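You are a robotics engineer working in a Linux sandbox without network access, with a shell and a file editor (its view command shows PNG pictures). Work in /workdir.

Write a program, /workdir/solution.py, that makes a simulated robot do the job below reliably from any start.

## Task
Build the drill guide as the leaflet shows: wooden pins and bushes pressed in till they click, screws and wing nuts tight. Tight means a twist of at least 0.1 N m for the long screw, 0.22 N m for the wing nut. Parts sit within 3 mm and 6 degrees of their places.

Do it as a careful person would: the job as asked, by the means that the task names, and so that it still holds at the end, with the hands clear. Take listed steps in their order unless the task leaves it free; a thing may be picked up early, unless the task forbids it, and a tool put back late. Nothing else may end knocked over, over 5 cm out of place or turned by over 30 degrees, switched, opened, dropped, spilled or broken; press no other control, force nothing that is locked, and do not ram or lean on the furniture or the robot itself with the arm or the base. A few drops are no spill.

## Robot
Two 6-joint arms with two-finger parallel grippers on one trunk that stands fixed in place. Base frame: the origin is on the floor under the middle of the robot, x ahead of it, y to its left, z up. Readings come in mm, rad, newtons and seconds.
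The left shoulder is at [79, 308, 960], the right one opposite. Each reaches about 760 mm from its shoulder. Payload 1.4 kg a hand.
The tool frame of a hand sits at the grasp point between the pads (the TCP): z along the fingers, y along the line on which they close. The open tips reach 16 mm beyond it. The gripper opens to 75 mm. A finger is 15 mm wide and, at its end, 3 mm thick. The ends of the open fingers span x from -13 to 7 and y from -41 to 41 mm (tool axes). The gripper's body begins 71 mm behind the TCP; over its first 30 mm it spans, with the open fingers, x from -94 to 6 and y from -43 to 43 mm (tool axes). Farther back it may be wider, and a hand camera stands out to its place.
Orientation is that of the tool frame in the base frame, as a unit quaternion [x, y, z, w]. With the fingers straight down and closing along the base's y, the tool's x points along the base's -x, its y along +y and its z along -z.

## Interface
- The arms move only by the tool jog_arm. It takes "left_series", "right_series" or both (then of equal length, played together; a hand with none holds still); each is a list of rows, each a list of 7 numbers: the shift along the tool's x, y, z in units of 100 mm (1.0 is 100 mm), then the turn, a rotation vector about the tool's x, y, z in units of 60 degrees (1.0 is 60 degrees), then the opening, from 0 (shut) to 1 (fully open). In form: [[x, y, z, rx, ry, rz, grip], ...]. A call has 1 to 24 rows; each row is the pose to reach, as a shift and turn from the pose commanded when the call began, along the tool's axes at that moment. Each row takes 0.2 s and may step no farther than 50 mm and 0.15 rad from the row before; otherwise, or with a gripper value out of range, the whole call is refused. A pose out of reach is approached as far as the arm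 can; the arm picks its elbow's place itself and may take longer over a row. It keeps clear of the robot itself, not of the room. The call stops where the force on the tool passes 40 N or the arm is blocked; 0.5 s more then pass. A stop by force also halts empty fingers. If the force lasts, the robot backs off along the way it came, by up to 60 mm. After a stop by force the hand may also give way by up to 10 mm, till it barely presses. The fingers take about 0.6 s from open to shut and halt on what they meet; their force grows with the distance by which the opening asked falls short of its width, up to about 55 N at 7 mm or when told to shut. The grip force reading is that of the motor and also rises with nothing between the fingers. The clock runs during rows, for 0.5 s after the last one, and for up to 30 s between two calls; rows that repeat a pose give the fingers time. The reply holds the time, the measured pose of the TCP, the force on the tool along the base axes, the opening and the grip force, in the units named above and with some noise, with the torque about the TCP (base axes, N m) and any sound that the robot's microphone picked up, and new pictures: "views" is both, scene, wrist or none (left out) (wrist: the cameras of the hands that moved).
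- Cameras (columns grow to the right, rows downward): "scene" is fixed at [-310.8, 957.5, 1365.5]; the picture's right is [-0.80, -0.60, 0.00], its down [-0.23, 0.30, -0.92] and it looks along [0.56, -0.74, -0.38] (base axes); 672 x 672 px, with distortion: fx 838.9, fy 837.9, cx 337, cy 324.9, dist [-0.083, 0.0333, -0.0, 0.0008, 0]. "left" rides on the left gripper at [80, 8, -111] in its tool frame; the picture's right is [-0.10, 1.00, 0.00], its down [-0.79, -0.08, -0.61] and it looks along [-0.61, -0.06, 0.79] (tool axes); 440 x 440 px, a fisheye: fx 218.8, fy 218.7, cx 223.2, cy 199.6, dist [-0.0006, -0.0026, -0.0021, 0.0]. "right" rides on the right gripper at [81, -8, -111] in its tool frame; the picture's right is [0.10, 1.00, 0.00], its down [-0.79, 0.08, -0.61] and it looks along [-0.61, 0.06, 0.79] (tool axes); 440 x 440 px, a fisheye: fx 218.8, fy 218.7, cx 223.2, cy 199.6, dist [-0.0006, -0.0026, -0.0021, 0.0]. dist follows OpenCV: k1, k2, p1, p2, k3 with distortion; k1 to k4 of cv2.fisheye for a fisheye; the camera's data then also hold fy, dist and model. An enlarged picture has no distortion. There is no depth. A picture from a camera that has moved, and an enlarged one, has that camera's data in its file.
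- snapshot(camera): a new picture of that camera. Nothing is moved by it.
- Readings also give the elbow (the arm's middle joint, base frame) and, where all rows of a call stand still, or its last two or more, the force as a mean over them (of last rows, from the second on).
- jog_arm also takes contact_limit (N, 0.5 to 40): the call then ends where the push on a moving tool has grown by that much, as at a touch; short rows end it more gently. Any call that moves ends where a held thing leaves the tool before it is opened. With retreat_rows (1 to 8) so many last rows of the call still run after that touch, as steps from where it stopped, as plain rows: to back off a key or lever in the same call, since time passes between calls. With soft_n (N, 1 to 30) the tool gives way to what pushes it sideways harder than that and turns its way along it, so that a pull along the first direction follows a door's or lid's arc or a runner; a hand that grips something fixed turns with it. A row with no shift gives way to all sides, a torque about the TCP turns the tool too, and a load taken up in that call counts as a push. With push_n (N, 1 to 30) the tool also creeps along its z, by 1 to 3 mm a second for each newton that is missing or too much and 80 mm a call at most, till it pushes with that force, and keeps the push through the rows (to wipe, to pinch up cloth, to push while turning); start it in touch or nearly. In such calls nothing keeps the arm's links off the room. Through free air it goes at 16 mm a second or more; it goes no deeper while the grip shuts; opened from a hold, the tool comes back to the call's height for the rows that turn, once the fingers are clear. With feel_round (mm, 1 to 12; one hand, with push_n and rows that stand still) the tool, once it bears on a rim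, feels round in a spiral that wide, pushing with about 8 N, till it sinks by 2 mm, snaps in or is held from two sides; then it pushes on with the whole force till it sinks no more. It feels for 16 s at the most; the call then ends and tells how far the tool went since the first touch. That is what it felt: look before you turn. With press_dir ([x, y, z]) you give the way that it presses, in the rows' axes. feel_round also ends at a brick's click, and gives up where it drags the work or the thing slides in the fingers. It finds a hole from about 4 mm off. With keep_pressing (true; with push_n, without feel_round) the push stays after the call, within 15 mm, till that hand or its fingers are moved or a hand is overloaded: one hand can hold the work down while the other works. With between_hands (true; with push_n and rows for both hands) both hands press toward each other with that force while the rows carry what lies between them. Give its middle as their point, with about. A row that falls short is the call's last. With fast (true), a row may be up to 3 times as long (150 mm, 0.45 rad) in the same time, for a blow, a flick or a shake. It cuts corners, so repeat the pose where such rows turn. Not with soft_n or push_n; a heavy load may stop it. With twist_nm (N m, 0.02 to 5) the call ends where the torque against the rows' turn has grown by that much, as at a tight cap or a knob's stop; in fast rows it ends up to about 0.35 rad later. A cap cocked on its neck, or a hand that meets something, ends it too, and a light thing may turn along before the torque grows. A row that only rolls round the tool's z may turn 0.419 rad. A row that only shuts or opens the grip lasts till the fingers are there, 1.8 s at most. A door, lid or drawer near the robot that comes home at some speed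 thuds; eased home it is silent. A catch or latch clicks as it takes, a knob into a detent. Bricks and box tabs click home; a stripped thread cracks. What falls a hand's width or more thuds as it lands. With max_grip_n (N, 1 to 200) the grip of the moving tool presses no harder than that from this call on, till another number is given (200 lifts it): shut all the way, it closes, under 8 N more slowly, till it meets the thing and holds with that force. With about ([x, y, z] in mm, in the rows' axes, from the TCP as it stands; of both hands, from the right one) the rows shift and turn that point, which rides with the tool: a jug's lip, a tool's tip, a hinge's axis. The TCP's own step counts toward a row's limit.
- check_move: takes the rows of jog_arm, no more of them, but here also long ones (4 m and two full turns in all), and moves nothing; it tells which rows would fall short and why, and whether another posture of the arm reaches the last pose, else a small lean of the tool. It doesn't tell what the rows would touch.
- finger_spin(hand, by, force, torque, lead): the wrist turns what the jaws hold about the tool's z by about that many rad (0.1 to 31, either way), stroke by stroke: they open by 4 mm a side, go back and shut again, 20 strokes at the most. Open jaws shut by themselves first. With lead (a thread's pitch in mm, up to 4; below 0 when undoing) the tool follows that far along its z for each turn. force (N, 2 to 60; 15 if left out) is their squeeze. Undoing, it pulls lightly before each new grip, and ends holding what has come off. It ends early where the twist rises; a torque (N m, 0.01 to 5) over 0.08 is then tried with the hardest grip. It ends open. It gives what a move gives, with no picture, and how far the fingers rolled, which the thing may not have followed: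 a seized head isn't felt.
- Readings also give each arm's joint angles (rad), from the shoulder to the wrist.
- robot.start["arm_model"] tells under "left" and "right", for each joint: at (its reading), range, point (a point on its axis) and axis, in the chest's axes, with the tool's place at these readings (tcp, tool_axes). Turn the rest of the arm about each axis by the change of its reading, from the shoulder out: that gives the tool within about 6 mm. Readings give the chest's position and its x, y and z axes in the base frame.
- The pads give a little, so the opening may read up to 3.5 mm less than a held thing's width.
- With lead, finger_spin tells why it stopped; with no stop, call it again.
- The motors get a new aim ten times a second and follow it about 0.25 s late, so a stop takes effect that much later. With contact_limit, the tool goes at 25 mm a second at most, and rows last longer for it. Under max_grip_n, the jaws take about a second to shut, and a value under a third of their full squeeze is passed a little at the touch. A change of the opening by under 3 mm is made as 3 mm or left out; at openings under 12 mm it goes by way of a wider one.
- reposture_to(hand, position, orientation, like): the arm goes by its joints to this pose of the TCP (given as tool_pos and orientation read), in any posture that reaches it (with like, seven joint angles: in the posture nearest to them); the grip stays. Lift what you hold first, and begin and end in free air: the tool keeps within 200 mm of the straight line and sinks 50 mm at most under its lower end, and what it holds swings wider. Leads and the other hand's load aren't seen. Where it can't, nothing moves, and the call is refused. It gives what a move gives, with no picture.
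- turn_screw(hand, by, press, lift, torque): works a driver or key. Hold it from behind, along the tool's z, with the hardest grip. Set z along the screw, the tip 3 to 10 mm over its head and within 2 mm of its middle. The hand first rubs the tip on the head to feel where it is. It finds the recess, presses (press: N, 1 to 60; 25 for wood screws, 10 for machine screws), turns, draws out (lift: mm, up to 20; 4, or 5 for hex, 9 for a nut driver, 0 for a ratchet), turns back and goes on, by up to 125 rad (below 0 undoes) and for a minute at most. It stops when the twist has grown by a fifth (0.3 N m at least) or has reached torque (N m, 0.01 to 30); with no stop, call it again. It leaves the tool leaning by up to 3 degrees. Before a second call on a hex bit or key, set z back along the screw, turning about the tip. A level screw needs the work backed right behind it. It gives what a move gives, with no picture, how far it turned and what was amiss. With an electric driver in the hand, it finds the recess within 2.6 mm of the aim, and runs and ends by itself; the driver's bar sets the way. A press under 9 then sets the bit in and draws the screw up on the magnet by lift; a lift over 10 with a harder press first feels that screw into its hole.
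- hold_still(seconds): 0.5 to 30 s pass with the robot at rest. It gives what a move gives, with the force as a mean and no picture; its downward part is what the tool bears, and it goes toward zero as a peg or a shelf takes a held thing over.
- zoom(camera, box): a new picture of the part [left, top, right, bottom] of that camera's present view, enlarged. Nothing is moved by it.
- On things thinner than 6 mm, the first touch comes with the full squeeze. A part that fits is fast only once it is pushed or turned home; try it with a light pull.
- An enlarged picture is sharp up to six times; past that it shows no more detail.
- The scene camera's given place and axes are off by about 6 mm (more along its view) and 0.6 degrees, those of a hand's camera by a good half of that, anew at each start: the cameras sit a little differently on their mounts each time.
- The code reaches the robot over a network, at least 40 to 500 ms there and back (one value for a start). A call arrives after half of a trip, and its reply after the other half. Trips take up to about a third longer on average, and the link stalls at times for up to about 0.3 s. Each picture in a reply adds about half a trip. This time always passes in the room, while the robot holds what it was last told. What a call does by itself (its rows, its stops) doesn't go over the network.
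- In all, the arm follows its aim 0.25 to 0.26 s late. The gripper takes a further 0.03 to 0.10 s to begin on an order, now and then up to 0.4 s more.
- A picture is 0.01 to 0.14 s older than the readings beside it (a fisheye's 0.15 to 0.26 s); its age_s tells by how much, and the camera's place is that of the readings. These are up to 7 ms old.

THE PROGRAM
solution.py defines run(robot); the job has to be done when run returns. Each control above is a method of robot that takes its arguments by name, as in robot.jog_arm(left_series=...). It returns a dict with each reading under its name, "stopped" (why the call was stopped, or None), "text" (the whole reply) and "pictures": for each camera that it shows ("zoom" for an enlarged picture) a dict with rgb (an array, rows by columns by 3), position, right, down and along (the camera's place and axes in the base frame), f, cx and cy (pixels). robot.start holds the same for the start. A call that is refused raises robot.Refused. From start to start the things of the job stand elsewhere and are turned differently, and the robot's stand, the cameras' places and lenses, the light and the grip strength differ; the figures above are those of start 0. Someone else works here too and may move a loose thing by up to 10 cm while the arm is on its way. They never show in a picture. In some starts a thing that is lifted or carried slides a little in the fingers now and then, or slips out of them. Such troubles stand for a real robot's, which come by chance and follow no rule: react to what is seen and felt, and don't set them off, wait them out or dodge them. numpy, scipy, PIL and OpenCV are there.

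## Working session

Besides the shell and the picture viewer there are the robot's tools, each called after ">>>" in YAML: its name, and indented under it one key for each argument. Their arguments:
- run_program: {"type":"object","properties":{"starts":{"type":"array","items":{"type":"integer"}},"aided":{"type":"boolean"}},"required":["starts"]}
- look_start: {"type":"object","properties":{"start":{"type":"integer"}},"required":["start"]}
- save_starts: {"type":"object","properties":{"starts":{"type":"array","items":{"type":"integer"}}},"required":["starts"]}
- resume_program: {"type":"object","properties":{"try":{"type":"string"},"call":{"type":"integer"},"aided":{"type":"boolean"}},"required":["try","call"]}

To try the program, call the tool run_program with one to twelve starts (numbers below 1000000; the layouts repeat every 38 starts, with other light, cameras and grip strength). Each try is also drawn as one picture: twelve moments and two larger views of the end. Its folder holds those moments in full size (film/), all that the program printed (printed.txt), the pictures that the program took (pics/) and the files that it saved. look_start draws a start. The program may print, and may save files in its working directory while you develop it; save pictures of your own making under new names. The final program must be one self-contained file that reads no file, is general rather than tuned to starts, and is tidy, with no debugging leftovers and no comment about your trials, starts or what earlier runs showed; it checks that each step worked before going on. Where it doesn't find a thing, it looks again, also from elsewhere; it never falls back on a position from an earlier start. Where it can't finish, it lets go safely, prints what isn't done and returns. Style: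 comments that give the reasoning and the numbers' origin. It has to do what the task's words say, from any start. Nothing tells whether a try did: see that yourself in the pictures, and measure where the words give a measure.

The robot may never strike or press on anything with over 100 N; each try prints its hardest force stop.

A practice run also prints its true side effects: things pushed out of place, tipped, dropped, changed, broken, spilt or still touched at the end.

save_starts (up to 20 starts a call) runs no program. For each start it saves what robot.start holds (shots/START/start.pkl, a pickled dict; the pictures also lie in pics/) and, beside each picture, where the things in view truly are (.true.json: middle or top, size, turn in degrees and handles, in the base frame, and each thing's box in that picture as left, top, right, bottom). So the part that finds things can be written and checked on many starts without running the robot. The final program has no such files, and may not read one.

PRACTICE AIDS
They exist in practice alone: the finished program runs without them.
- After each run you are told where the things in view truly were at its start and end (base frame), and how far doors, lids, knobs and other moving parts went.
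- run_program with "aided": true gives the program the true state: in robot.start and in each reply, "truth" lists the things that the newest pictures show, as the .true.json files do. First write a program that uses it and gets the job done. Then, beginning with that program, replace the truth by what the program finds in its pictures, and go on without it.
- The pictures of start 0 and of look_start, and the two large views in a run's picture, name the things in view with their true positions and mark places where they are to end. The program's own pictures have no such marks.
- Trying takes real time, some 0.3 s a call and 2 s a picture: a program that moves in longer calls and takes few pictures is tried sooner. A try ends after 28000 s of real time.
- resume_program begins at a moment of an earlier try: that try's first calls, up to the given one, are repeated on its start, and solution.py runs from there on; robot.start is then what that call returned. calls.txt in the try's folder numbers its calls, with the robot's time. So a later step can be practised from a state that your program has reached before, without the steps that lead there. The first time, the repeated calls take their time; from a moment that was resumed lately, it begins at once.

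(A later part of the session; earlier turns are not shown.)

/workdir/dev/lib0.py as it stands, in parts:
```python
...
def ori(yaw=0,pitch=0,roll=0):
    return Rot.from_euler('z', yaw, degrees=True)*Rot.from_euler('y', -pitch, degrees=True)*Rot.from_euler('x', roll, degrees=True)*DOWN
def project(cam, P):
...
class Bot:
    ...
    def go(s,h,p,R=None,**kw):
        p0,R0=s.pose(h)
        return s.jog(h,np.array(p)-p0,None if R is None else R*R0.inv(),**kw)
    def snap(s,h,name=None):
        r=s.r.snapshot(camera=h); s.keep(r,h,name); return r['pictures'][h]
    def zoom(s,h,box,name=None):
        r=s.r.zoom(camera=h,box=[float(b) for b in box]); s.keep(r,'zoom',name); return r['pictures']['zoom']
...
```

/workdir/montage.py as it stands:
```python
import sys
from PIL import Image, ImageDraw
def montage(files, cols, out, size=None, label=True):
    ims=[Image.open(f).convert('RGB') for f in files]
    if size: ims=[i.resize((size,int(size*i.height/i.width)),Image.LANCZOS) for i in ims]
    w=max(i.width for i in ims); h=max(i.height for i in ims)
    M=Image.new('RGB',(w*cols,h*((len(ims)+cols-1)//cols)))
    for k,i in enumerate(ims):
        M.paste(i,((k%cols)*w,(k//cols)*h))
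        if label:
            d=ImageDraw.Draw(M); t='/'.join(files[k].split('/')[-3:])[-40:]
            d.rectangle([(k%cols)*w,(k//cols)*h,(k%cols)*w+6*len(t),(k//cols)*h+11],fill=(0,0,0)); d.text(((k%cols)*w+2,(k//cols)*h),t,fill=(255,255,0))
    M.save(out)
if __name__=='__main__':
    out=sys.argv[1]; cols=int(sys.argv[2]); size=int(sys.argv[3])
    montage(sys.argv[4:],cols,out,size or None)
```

View /workdir/pics/m1.png

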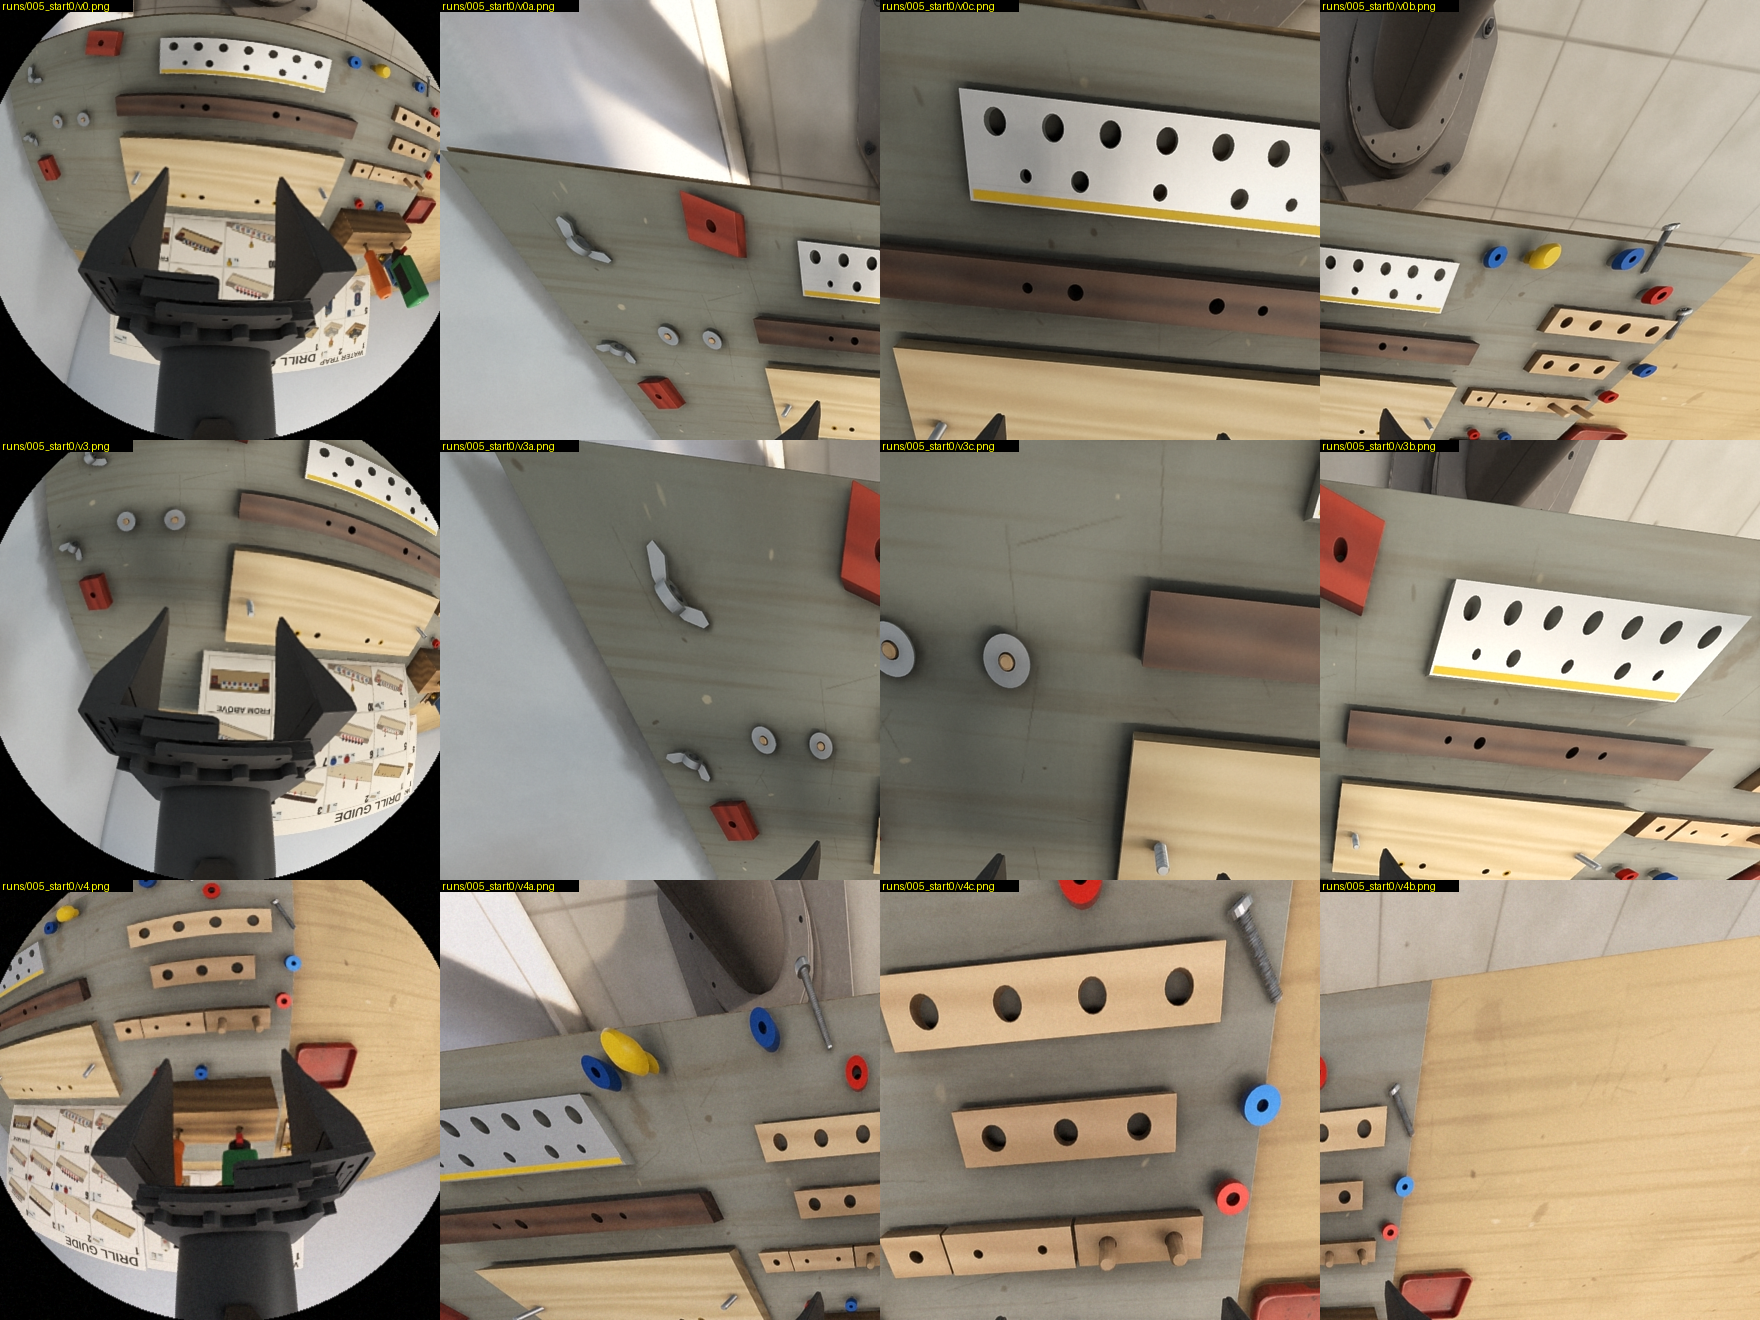

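```bash
cd /workdir; cat > dev/kin0.py <<'EOF'
import numpy as np, pickle
from scipy.spatial.transform import Rotation as Rot
s=pickle.load(open('/workdir/shots/0/start.pkl','rb'))
def fk(m,q):
    R=np.eye(3); t=np.zeros(3); pts=[]
    for i in range(7):
        a=np.array(m['axis'][i],float); p=np.array(m['point'][i],float)
        pts.append((R@p+t,R@a))
        if not a.any(): continue
        Ri=Rot.from_rotvec(a/np.linalg.norm(a)*(q[i]-m['at'][i])).as_matrix()
        t=R@(p-Ri@p)+t; R=R@Ri
    return R@np.array(m['tcp'])+t+[0,0,960], R@np.array(m['tool_axes']).T, pts
if __name__=='__main__':
    np.set_printoptions(precision=2,suppress=True)
    for h in ('left','right'):
        m=s['arm_model'][h]
        p,R,pts=fk(m,[0,0,0,np.pi/2,0,np.pi/2,0]); print(h,p); print(R)
        for a,b in pts: print(a,b)
    for st in range(8):
        s=pickle.load(open(f'/workdir/shots/{st}/start.pkl','rb'))
        m=s['arm_model']['right']; print(st,s['chest position'],s['chest axes'],fk(m,[0,0,0,np.pi/2,0,np.pi/2,0])[0], m['range'])
        for c in ('left','right'):
            p=s['pictures'][c]; R=Rot.from_quat(s[c+'_orientation'])
            print('    ',c,R.inv().apply(p['position']-s[c+'_tool_pos']),R.inv().apply(p['along']),R.inv().apply(p['right']),p['f'],p['cx'],p['cy'],p['dist'],p['rgb'].shape)
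        p=s['pictures']['scene']; print('    scene',p['position'],p['f'],p['rgb'].shape)
EOF
python3 dev/kin0.py
```

```text
left [ 565.26  299.98 1240.02]
[[ 0.  0.  1.]
 [ 0.  1. -0.]
 [-1.  0.  0.]]
[ 60.  300.  -40.9] [ 0.  0. -1.]
[ 79.96 299.96  -0.  ] [0. 1. 0.]
[ 79.96 299.96  -0.  ] [0. 0. 0.]
[ 80.03 299.93 263.99] [0. 1. 0.]
[324.97 299.97 324.  ] [ 0.  1. -0.]
[399.02 299.92 363.56] [-0.  0.  1.]
[434.28 299.98 324.01] [-1.  0. -0.]
right [ 565.38 -300.   1239.94]
[[ 0.  0.  1.]
 [ 0.  1. -0.]
 [-1.  0. -0.]]
[  60.  -300.   -40.9] [0. 0. 1.]
[  79.95 -300.01    0.  ] [0. 1. 0.]
[  79.95 -300.01    0.  ] [0. 0. 0.]
[  79.96 -299.98  263.97] [ 0.  1. -0.]
[ 325.03 -300.02  324.01] [0. 1. 0.]
[ 399.1  -300.    363.49] [-0.  0. -1.]
[ 434.33 -300.04  323.92] [ 1. -0. -0.]
0 [-0.0, -0.2, 960.0] [[1.0, 0.0, 0.0], [0.0, 1.0, 0.0], [0.0, 0.0, 1.0]] [ 565.38 -300.   1239.94] [[-2.58309, 3.01942], [-1.53589, 2.05949], [0.0, 0.0], [0.03491, 3.05433], [-1.53589, 1.53589], [0.03491, 3.10669], [-2.05949, 2.05949]]
     left [  80.81    7.31 -110.45] [-0.61 -0.06  0.79] [-0.1  1.   0. ] 218.8 223.2 199.6 [-0. -0. -0.  0.] (440, 440, 3)
     right [  80.34   -7.87 -111.39] [-0.61  0.06  0.79] [0.1 1.  0. ] 218.8 223.2 199.6 [-0. -0. -0.  0.] (440, 440, 3)
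    scene [-310.8  957.5 1365.5] 838.9 (672, 672, 3)
1 [-0.1, 0.1, 960.2] [[1.0, 0.0004, 0.0], [-0.0004, 1.0, 0.0], [0.0, 0.0, 1.0]] [ 565.33 -300.02 1240.03] [[-2.58309, 3.01942], [-1.53589, 2.05949], [0.0, 0.0], [0.03491, 3.05433], [-1.53589, 1.53589], [0.03491, 3.10669], [-2.05949, 2.05949]]
     left [  80.64    7.36 -110.94] [-0.61 -0.06  0.79] [-0.1  1.  -0. ] 218.8 223.2 199.6 [-0. -0. -0.  0.] (440, 440, 3)
     right [  80.03   -7.75 -111.61] [-0.61  0.06  0.79] [0.1 1.  0. ] 218.8 223.2 199.6 [-0. -0. -0.  0.] (440, 440, 3)
    scene [ -16.7  836.2 1123.3] 754.8 (672, 672, 3)
2 [-0.1, -0.1, 959.9] [[1.0, 0.0, 0.0], [0.0, 1.0, 0.0], [0.0, 0.0, 1.0]] [ 565.22 -300.01 1240.  ] [[-2.58309, 3.01942], [-1.53589, 2.05949], [0.0, 0.0], [0.03491, 3.05433], [-1.53589, 1.53589], [0.03491, 3.10669], [-2.05949, 2.05949]]
     left [  79.85    8.39 -110.83] [-0.61 -0.06  0.79] [-0.1  1.   0. ] 218.8 223.2 199.6 [-0. -0. -0.  0.] (440, 440, 3)
     right [  80.81   -7.81 -111.22] [-0.61  0.06  0.79] [0.1 1.  0. ] 218.8 223.2 199.6 [-0. -0. -0.  0.] (440, 440, 3)
    scene [ 223.7 -341.4 1858.8] 678.4 (672, 672, 3)
3 [-0.2, -0.1, 960.1] [[1.0, 0.0, 0.0], [0.0, 1.0, 0.0], [0.0, 0.0, 1.0]] [ 565.39 -299.95 1239.93] [[-2.58309, 3.01942], [-1.53589, 2.05949], [0.0, 0.0], [0.03491, 3.05433], [-1.53589, 1.53589], [0.03491, 3.10669], [-2.05949, 2.05949]]
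     left [  79.7     7.23 -110.82] [-0.61 -0.06  0.79] [-0.1  1.   0. ] 218.8 223.2 199.6 [-0. -0. -0.  0.] (440, 440, 3)
     right [  80.18   -7.54 -110.91] [-0.61  0.06  0.79] [0.1 1.  0. ] 218.8 223.2 199.6 [-0. -0. -0.  0.] (440, 440, 3)
    scene [ 199.6 -304.1 1812.9] 646.8 (672, 672, 3)
4 [-0.2, -0.0, 959.9] [[1.0, 0.0, 0.0], [0.0, 1.0, 0.0], [0.0, 0.0, 1.0]] [ 565.34 -300.04 1240.09] [[-2.58309, 3.01942], [-1.53589, 2.05949], [0.0, 0.0], [0.03491, 3.05433], [-1.53589, 1.53589], [0.03491, 3.10669], [-2.05949, 2.05949]]
     left [  79.81    8.29 -110.93] [-0.61 -0.06  0.79] [-0.1  1.  -0. ] 218.8 223.2 199.6 [-0. -0. -0.  0.] (440, 440, 3)
     right [  80.78   -8.06 -111.09] [-0.61  0.06  0.79] [ 0.1  1.  -0. ] 218.8 223.2 199.6 [-0. -0. -0.  0.] (440, 440, 3)
    scene [ 119.8  847.2 1160.1] 708.1 (672, 672, 3)
5 [0.1, -0.0, 960.2] [[1.0, 0.0, 0.0], [0.0, 1.0, 0.0], [0.0, 0.0, 1.0]] [ 565.32 -299.94 1240.02] [[-2.58309, 3.01942], [-1.53589, 2.05949], [0.0, 0.0], [0.03491, 3.05433], [-1.53589, 1.53589], [0.03491, 3.10669], [-2.05949, 2.05949]]
     left [  80.23    8.89 -110.88] [-0.61 -0.06  0.79] [-0.1  1.  -0. ] 218.8 223.2 199.6 [-0. -0. -0.  0.] (440, 440, 3)
     right [  80.86   -8.09 -111.01] [-0.61  0.06  0.79] [0.1 1.  0. ] 218.8 223.2 199.6 [-0. -0. -0.  0.] (440, 440, 3)
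    scene [-104.2  857.1 1806.4] 838.9 (672, 672, 3)
6 [0.0, -0.1, 960.0] [[1.0, 0.0, 0.0], [0.0, 1.0, 0.0], [0.0, 0.0, 1.0]] [ 565.22 -300.05 1240.08] [[-2.58309, 3.01942], [-1.53589, 2.05949], [0.0, 0.0], [0.03491, 3.05433], [-1.53589, 1.53589], [0.03491, 3.10669], [-2.05949, 2.05949]]
     left [  80.52    7.34 -111.21] [-0.61 -0.06  0.79] [-0.1  1.  -0. ] 218.8 223.2 199.6 [-0. -0. -0.  0.] (440, 440, 3)
     right [  80.32   -7.77 -111.15] [-0.61  0.06  0.79] [ 0.1  1.  -0. ] 218.8 223.2 199.6 [-0. -0. -0.  0.] (440, 440, 3)
    scene [  17.3  830.5 1197.9] 641.6 (672, 672, 3)
7 [0.1, -0.0, 960.0] [[1.0, 0.0, 0.0], [0.0, 1.0, 0.0], [0.0, 0.0, 1.0]] [ 565.2  -299.97 1240.  ] [[-2.58309, 3.01942], [-1.53589, 2.05949], [0.0, 0.0], [0.03491, 3.05433], [-1.53589, 1.53589], [0.03491, 3.10669], [-2.05949, 2.05949]]
     left [  80.04    8.53 -110.84] [-0.61 -0.06  0.79] [-0.1  1.   0. ] 218.8 223.2 199.6 [-0. -0. -0.  0.] (440, 440, 3)
     right [  80.72   -8.22 -111.14] [-0.61  0.06  0.79] [0.1 1.  0. ] 218.8 223.2 199.6 [-0. -0. -0.  0.] (440, 440, 3)
    scene [  43.5 -223.9 2196.1] 662.9 (672, 672, 3)
```

```bash
cd /workdir; cat > dev/kin1.py <<'EOF'
import numpy as np
from kin0 import *
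from lib0 import ori
from scipy.optimize import least_squares
m=s['arm_model']['right']
lo=np.array([r[0] for r in m['range']]);hi=np.array([r[1] for r in m['range']]); idx=[0,1,3,4,5,6]
def ik(p,R):
    def f(x):
        q=np.zeros(7);q[idx]=x
        pp,RR,_=fk(m,q)
        return np.r_[pp-p,300*Rot.from_matrix(RR@R.T).as_rotvec()]
    r=least_squares(f,[0,1,.8,1.2,1.57,0],bounds=(lo[idx],hi[idx]))
    return np.linalg.norm(r.fun),r.x
for z in (750,770,790,810,830,860,900,950):
    out=[]
    for pitch,yaw in ((0,0),(0,90),(5,0),(10,0),(15,0),(20,0),(30,0),(45,0)):
        R=(Rot.from_euler('y',-pitch,degrees=True)*ori(yaw)).as_matrix()
        a,b=300,900
        for _ in range(8):
            c=(a+b)/2
            if ik(np.array([c,-300,z]),R)[0]<.5:a=c
            else:b=c
        out.append(round(a-60))
    print(z,out)
for r in (150,200,250,300,400,480):
    print(r,ik(np.array([60+r,-300,760]),ori().as_matrix()))
EOF
cd dev; python3 kin1.py
```

```text
750 [491, 533, 512, 533, 554, 575, 617, 674]
770 [488, 531, 510, 531, 552, 575, 615, 674]
790 [486, 528, 507, 528, 549, 570, 615, 674]
810 [484, 526, 505, 526, 547, 568, 610, 671]
830 [479, 521, 500, 521, 542, 563, 608, 669]
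860 [472, 514, 493, 514, 535, 556, 601, 664]
900 [453, 495, 477, 500, 521, 545, 589, 655]
950 [416, 458, 449, 474, 500, 521, 568, 638]
150 (np.float64(1.3675078071406047e-13), array([-9.51252713e-05,  1.86241018e-01,  2.67633764e+00,  2.78979610e-01,
        1.57079958e+00, -1.69089016e-04]))
200 (np.float64(1.1402503841297335e-13), array([-6.48207579e-05,  3.24031607e-01,  2.46940946e+00,  3.48117200e-01,
        1.57079958e+00, -1.38784503e-04]))
250 (np.float64(1.9829448639099e-13), array([-4.48247347e-05,  4.55364262e-01,  2.24981360e+00,  4.36380404e-01,
        1.57079958e+00, -1.18788480e-04]))
300 (np.float64(3.608747550423253e-13), array([-3.06419102e-05,  5.88356427e-01,  2.01269629e+00,  5.40505555e-01,
        1.57079958e+00, -1.04605655e-04]))
400 (np.float64(1.642122693649511e-13), array([-1.18597634e-05,  8.90889244e-01,  1.44126621e+00,  8.09402812e-01,
        1.57079958e+00, -8.58235086e-05]))
480 (np.float64(2.776818689536171e-13), array([-1.99578595e-06,  1.29281662e+00,  6.45749513e-01,  1.20299214e+00,
        1.57079958e+00, -7.59595311e-05]))
```

```bash
cd /workdir; cat > solution.py <<'EOF'
import sys; sys.path.insert(0,'/workdir/dev')
from lib0 import *
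def run(robot):
    b=Bot(robot)
    T={t['name']:t for t in robot.start['truth']}
    cam=robot.start['pictures']['scene']
    w=[t for t in robot.start['truth'] if t['name']=='wide washer']
    o=np.array([w[0]['centre'][0]-475, min(t['centre'][1] for t in w)+422,0]); print(o)
    if cam['position'][1]<0:
        b.go('right',[250,-420,1100],ori(-30)); b.go('right',[130,-600,1100],ori(-80))
    else:
        b.go('left',[250,300,1150],ori(0))
    b.snap('scene','all')
    for name,p,half in [('baseR',[575,-220,755],100),('baseL',[575,0,755],100),('plate',[400,-112,755],130),('fenceL',[430,0,755],90),('racks',[460,220,755],110),('pins',[525,250,755],60),('wash',[475,-420,755],100),('tools',[680,220,800],130),('bush',[350,100,755],80)]:
        P=np.array(p)+o; u=project(cam,P)[0]; d=(P-cam['position'])@cam['along']; r=cam['f']*half/d
        u=np.clip(u,r,671-r)
        b.zoom('scene',[u[0]-r,u[1]-r,u[0]+r,u[1]+r],name)
    r=b.r.snapshot(camera='scene'); print(r['truth'])
EOF
```

```text
(no output)
```

>>> run_program:
  starts: [2,8]
  aided: true

```text
start 2: the program ran to its end; ended at 7 s after 13 calls; force stops 0; side effects: none; picture: runs/006_start2/film.png
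truly, at the start (base frame, mm): guide fence middle [555.0, -162.0, 752.0], turned -90.0 degrees; bush plate middle [485.0, -162.0, 748.0], turned -90.0 degrees; stop block middle [541.0, -546.0, 752.0], turned -94.0 degrees; wide washer middle [575.0, -412.0, 753.0], turned -90.0 degrees; stop block middle [523.0, -387.0, 752.0], turned -165.0 degrees; wide washer middle [575.0, -472.0, 753.0], turned -90.0 degrees; index pin middle [452.0, 80.0, 762.0], turned -33.0 degrees; blue drill bush middle [583.0, 125.0, 753.0], turned 86.0 degrees; red drill bush middle [518.0, 22.0, 752.0], turned 177.0 degrees; blue drill bush middle [539.0, 60.0, 752.0], turned 95.0 degrees; red drill bush middle [430.0, 234.0, 752.0], turned 130.0 degrees; blue drill bush middle [661.0, 329.0, 738.0], turned -72.0 degrees; red drill bush middle [430.0, -13.0, 752.0], turned 45.0 degrees; blue drill bush middle [449.0, 37.0, 752.0], turned -139.0 degrees; locating pin middle [625.0, 238.0, 764.0], turned -90.0 degrees; long screw middle [469.0, 255.0, 746.0], turned 15.0 degrees
truly, at the end (base frame, mm): guide fence middle [555.0, -162.0, 752.0], turned -90.0 degrees; bush plate middle [485.0, -162.0, 748.0], turned -90.0 degrees; stop block middle [541.0, -546.0, 752.0], turned -94.0 degrees; wide washer middle [575.0, -412.0, 753.0], turned -90.0 degrees; stop block middle [523.0, -387.0, 752.0], turned -165.0 degrees; wide washer middle [575.0, -472.0, 753.0], turned -90.0 degrees; index pin middle [452.0, 80.0, 762.0], turned -33.0 degrees; blue drill bush middle [583.0, 125.0, 753.0], turned 86.0 degrees; red drill bush middle [518.0, 22.0, 752.0], turned 177.0 degrees; blue drill bush middle [539.0, 60.0, 752.0], turned 95.0 degrees; red drill bush middle [430.0, 234.0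, 752.0], turned 130.0 degrees; blue drill bush middle [661.0, 329.0, 738.0], turned -72.0 degrees; red drill bush middle [430.0, -13.0, 752.0], turned 45.0 degrees; blue drill bush middle [449.0, 37.0, 752.0], turned -139.0 degrees; locating pin middle [625.0, 238.0, 764.0], turned -90.0 degrees; long screw middle [469.0, 255.0, 746.0], turned 15.0 degrees
[100. -50.   0.]
[{'name': 'guide fence', 'centre': [555.0, -162.0, 752.0], 'size': [360.0, 30.0, 20.0], 'yaw': -90.0, 'tilt': 0, 'foot_top_z': [742.0, 762.0]}, {'name': 'bush plate', 'centre': [485.0, -162.0, 748.0], 'size': [228.0, 50.0, 12.0], 'yaw': -90.0, 'tilt': 0, 'foot_top_z': [742.0, 754.0]}, {'name': 'stop block', 'centre': [541.0, -546.0, 752.0], 'size': [36.0, 49.0, 20.0], 'yaw': -94.0, 'tilt': 0, 'foot_top_z': [742.0, 762.0]}, {'name': 'wide washer', 'centre': [575.0, -412.0, 753.0], 'size': [24.0, 24.0, 2.0], 'yaw': -90.0, 'tilt': 0, 'foot_top_z': [752.0, 754.0]}, {'name': 'stop block', 'centre': [523.0, -387.0, 752.0], 'size': [36.0, 49.0, 20.0], 'yaw': -165.0, 'tilt': 0, 'foot_top_z': [742.0, 762.0]}, {'name': 'wide washer', 'centre': [575.0, -472.0, 753.0], 'size': [24.0, 24.0, 2.0], 'yaw': -90.0, 'tilt': 0, 'foot_top_z': [752.0, 754.0]}, {'name': 'index pin', 'centre': [452.0, 80.0, 762.0], 'size': [20.0, 20.0, 41.0], 'yaw': -33.0, 'tilt': 0, 'foot_top_z': [742.0, 783.0]}, {'name': 'blue drill bush', 'centre': [583.0, 125.0, 753.0], 'size': [18.0, 18.0, 21.0], 'yaw': 86.0, 'tilt': 1, 'foot_top_z': [742.0, 763.0]}, {'name': 'red drill bush', 'centre': [518.0, 22.0, 752.0], 'size': [18.0, 18.0, 21.0], 'yaw': 177.0, 'tilt': 0, 'foot_top_z': [742.0, 763.0]}, {'name': 'blue drill bush', 'centre': [539.0, 60.0, 752.0], 'size': [18.0, 18.0, 21.0], 'yaw': 95.0, 'tilt': 0, 'foot_top_z': [742.0, 763.0]}, {'name':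 'red drill bush', 'centre': [430.0, 234.0, 752.0], 'size': [18.0, 18.0, 21.0], 'yaw': 130.0, 'tilt': 0, 'foot_top_z': [742.0, 763.0]}, {'name': 'blue drill bush', 'centre': [661.0, 329.0, 738.0], 'size': [18.0, 18.0, 21.0], 'yaw': -72.0, 'tilt': 74, 'foot_top_z': [724.0, 753.0]}, {'name': 'red drill bush', 'centre': [430.0, -13.0, 752.0], 'size': [18.0, 18.0, 21.0], 'yaw': 45.0, 'tilt': 0, 'foot_top_z': [742.0, 763.0]}, {'name': 'blue drill bush', 'centre': [449.0, 37.0, 752.0], 'size': [18.0, 18.0, 21.0], 'yaw': -139.0, 'tilt': 0, 'foot_top_z': [742.0, 763.0]}, {'name': 'locating pin', 'centre': [625.0, 238.0, 764.0], 'size': [10.0, 10.0, 44.0], 'yaw': -90.0, 'tilt': 0, 'foot_top_z': [742.0, 786.0]}, {'name': 'long screw', 'centre': [469.0, 255.0, 746.0], 'size': [11.0, 11.0, 42.0], 'yaw': 15.0, 'tilt': 85, 'foot_top_z': [738.0, 754.0]}]

start 8: the program ran to its end; ended at 6 s after 12 calls; force stops 0; side effects: none; picture: runs/006_start8/film.png
truly, at the start (base frame, mm): guide fence middle [455.0, -62.0, 752.0], turned -90.0 degrees; bush plate middle [385.0, -62.0, 748.0], turned -90.0 degrees; stop block middle [407.0, -230.0, 752.0], turned 6.0 degrees; wide washer middle [475.0, -312.0, 753.0], turned -90.0 degrees; stop block middle [543.0, -352.0, 752.0], turned -175.0 degrees; wide washer middle [475.0, -372.0, 753.0], turned -90.0 degrees; index pin middle [559.0, 339.0, 762.0], turned -134.0 degrees; blue drill bush middle [407.0, 144.0, 752.0], turned -163.0 degrees; red drill bush middle [484.0, 383.0, 752.0], turned -19.0 degrees; blue drill bush middle [598.0, 365.0, 752.0], turned 50.0 degrees; red drill bush middle [365.0, 177.0, 752.0], turned 148.0 degrees; blue drill bush middle [579.0, 230.0, 752.0], turned -58.0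 degrees; red drill bush middle [360.0, 121.0, 752.0], turned -108.0 degrees; blue drill bush middle [453.0, 178.0, 752.0], turned 75.0 degrees; locating pin middle [525.0, 338.0, 764.0], turned -90.0 degrees; long screw middle [345.0, 219.0, 746.0], turned 160.0 degrees
truly, at the end (base frame, mm): guide fence middle [455.0, -62.0, 752.0], turned -90.0 degrees; bush plate middle [385.0, -62.0, 748.0], turned -90.0 degrees; stop block middle [407.0, -230.0, 752.0], turned 6.0 degrees; wide washer middle [475.0, -312.0, 753.0], turned -90.0 degrees; stop block middle [543.0, -352.0, 752.0], turned -175.0 degrees; wide washer middle [475.0, -372.0, 753.0], turned -90.0 degrees; index pin middle [559.0, 339.0, 762.0], turned -134.0 degrees; blue drill bush middle [407.0, 144.0, 752.0], turned -163.0 degrees; red drill bush middle [484.0, 383.0, 752.0], turned -19.0 degrees; blue drill bush middle [598.0, 365.0, 752.0], turned 50.0 degrees; red drill bush middle [365.0, 177.0, 752.0], turned 148.0 degrees; blue drill bush middle [579.0, 230.0, 752.0], turned -58.0 degrees; red drill bush middle [360.0, 121.0, 752.0], turned -108.0 degrees; blue drill bush middle [453.0, 178.0, 752.0], turned 75.0 degrees; locating pin middle [525.0, 338.0, 764.0], turned -90.0 degrees; long screw middle [345.0, 219.0, 746.0], turned 160.0 degrees
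[ 0. 50.  0.]
[{'name': 'guide fence', 'centre': [455.0, -62.0, 752.0], 'size': [360.0, 30.0, 20.0], 'yaw': -90.0, 'tilt': 0, 'foot_top_z': [742.0, 762.0]}, {'name': 'bush plate', 'centre': [385.0, -62.0, 748.0], 'size': [228.0, 50.0, 12.0], 'yaw': -90.0, 'tilt': 0, 'foot_top_z': [742.0, 754.0]}, {'name': 'stop block', 'centre': [407.0, -230.0, 752.0], 'size': [36.0, 49.0, 20.0], 'yaw': 6.0, 'tilt': 0, 'foot_top_z': [742.0, 762.0]}, {'name': 'wide washer', 'centre': [475.0, -312.0, 753.0], 'size': [24.0, 24.0, 2.0], 'yaw': -90.0, 'tilt': 0, 'foot_top_z': [752.0, 754.0]}, {'name': 'stop block', 'centre': [543.0, -352.0, 752.0], 'size': [36.0, 49.0, 20.0], 'yaw': -175.0, 'tilt': 0, 'foot_top_z': [742.0, 762.0]}, {'name': 'wide washer', 'centre': [475.0, -372.0, 753.0], 'size': [24.0, 24.0, 2.0], 'yaw': -90.0, 'tilt': 0, 'foot_top_z': [752.0, 754.0]}, {'name': 'index pin', 'centre': [559.0, 339.0, 762.0], 'size': [20.0, 20.0, 41.0], 'yaw': -134.0, 'tilt': 0, 'foot_top_z': [742.0, 783.0]}, {'name': 'blue drill bush', 'centre': [407.0, 144.0, 752.0], 'size': [18.0, 18.0, 21.0], 'yaw': -163.0, 'tilt': 0, 'foot_top_z': [742.0, 763.0]}, {'name': 'red drill bush', 'centre': [484.0, 383.0, 752.0], 'size': [18.0, 18.0, 21.0], 'yaw': -19.0, 'tilt': 0, 'foot_top_z': [742.0, 763.0]}, {'name': 'blue drill bush', 'centre': [598.0, 365.0, 752.0], 'size': [18.0, 18.0, 21.0], 'yaw': 50.0, 'tilt': 0, 'foot_top_z': [742.0, 763.0]}, {'name': 'red drill bush', 'centre': [365.0, 177.0, 752.0], 'size': [18.0, 18.0, 21.0], 'yaw': 148.0, 'tilt': 0, 'foot_top_z': [742.0, 763.0]}, {'name': 'blue drill bush', 'centre': [579.0, 230.0, 752.0], 'size': [18.0, 18.0, 21.0], 'yaw': -58.0, 'tilt': 0, 'foot_top_z': [742.0, 763.0]}, {'name': 'red drill bush', 'centre': [360.0, 121.0, 752.0], 'size': [18.0, 18.0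, 21.0], 'yaw': -108.0, 'tilt': 0, 'foot_top_z': [742.0, 763.0]}, {'name': 'blue drill bush', 'centre': [453.0, 178.0, 752.0], 'size': [18.0, 18.0, 21.0], 'yaw': 75.0, 'tilt': 0, 'foot_top_z': [742.0, 763.0]}, {'name': 'locating pin', 'centre': [525.0, 338.0, 764.0], 'size': [10.0, 10.0, 44.0], 'yaw': -90.0, 'tilt': 0, 'foot_top_z': [742.0, 786.0]}, {'name': 'long screw', 'centre': [345.0, 219.0, 746.0], 'size': [11.0, 11.0, 42.0], 'yaw': 160.0, 'tilt': 85, 'foot_top_z': [738.0, 754.0]}]
```

```bash
cd /workdir; python3 montage.py pics/m1.png 3 0 runs/006_start2/{baseL,baseR,plate,racks,wash,bush}.png;  python3 montage.py pics/m2.png 3 0 runs/006_start8/{baseL,baseR,plate,racks,pins,tools}.png
```

```text
(no output)
```

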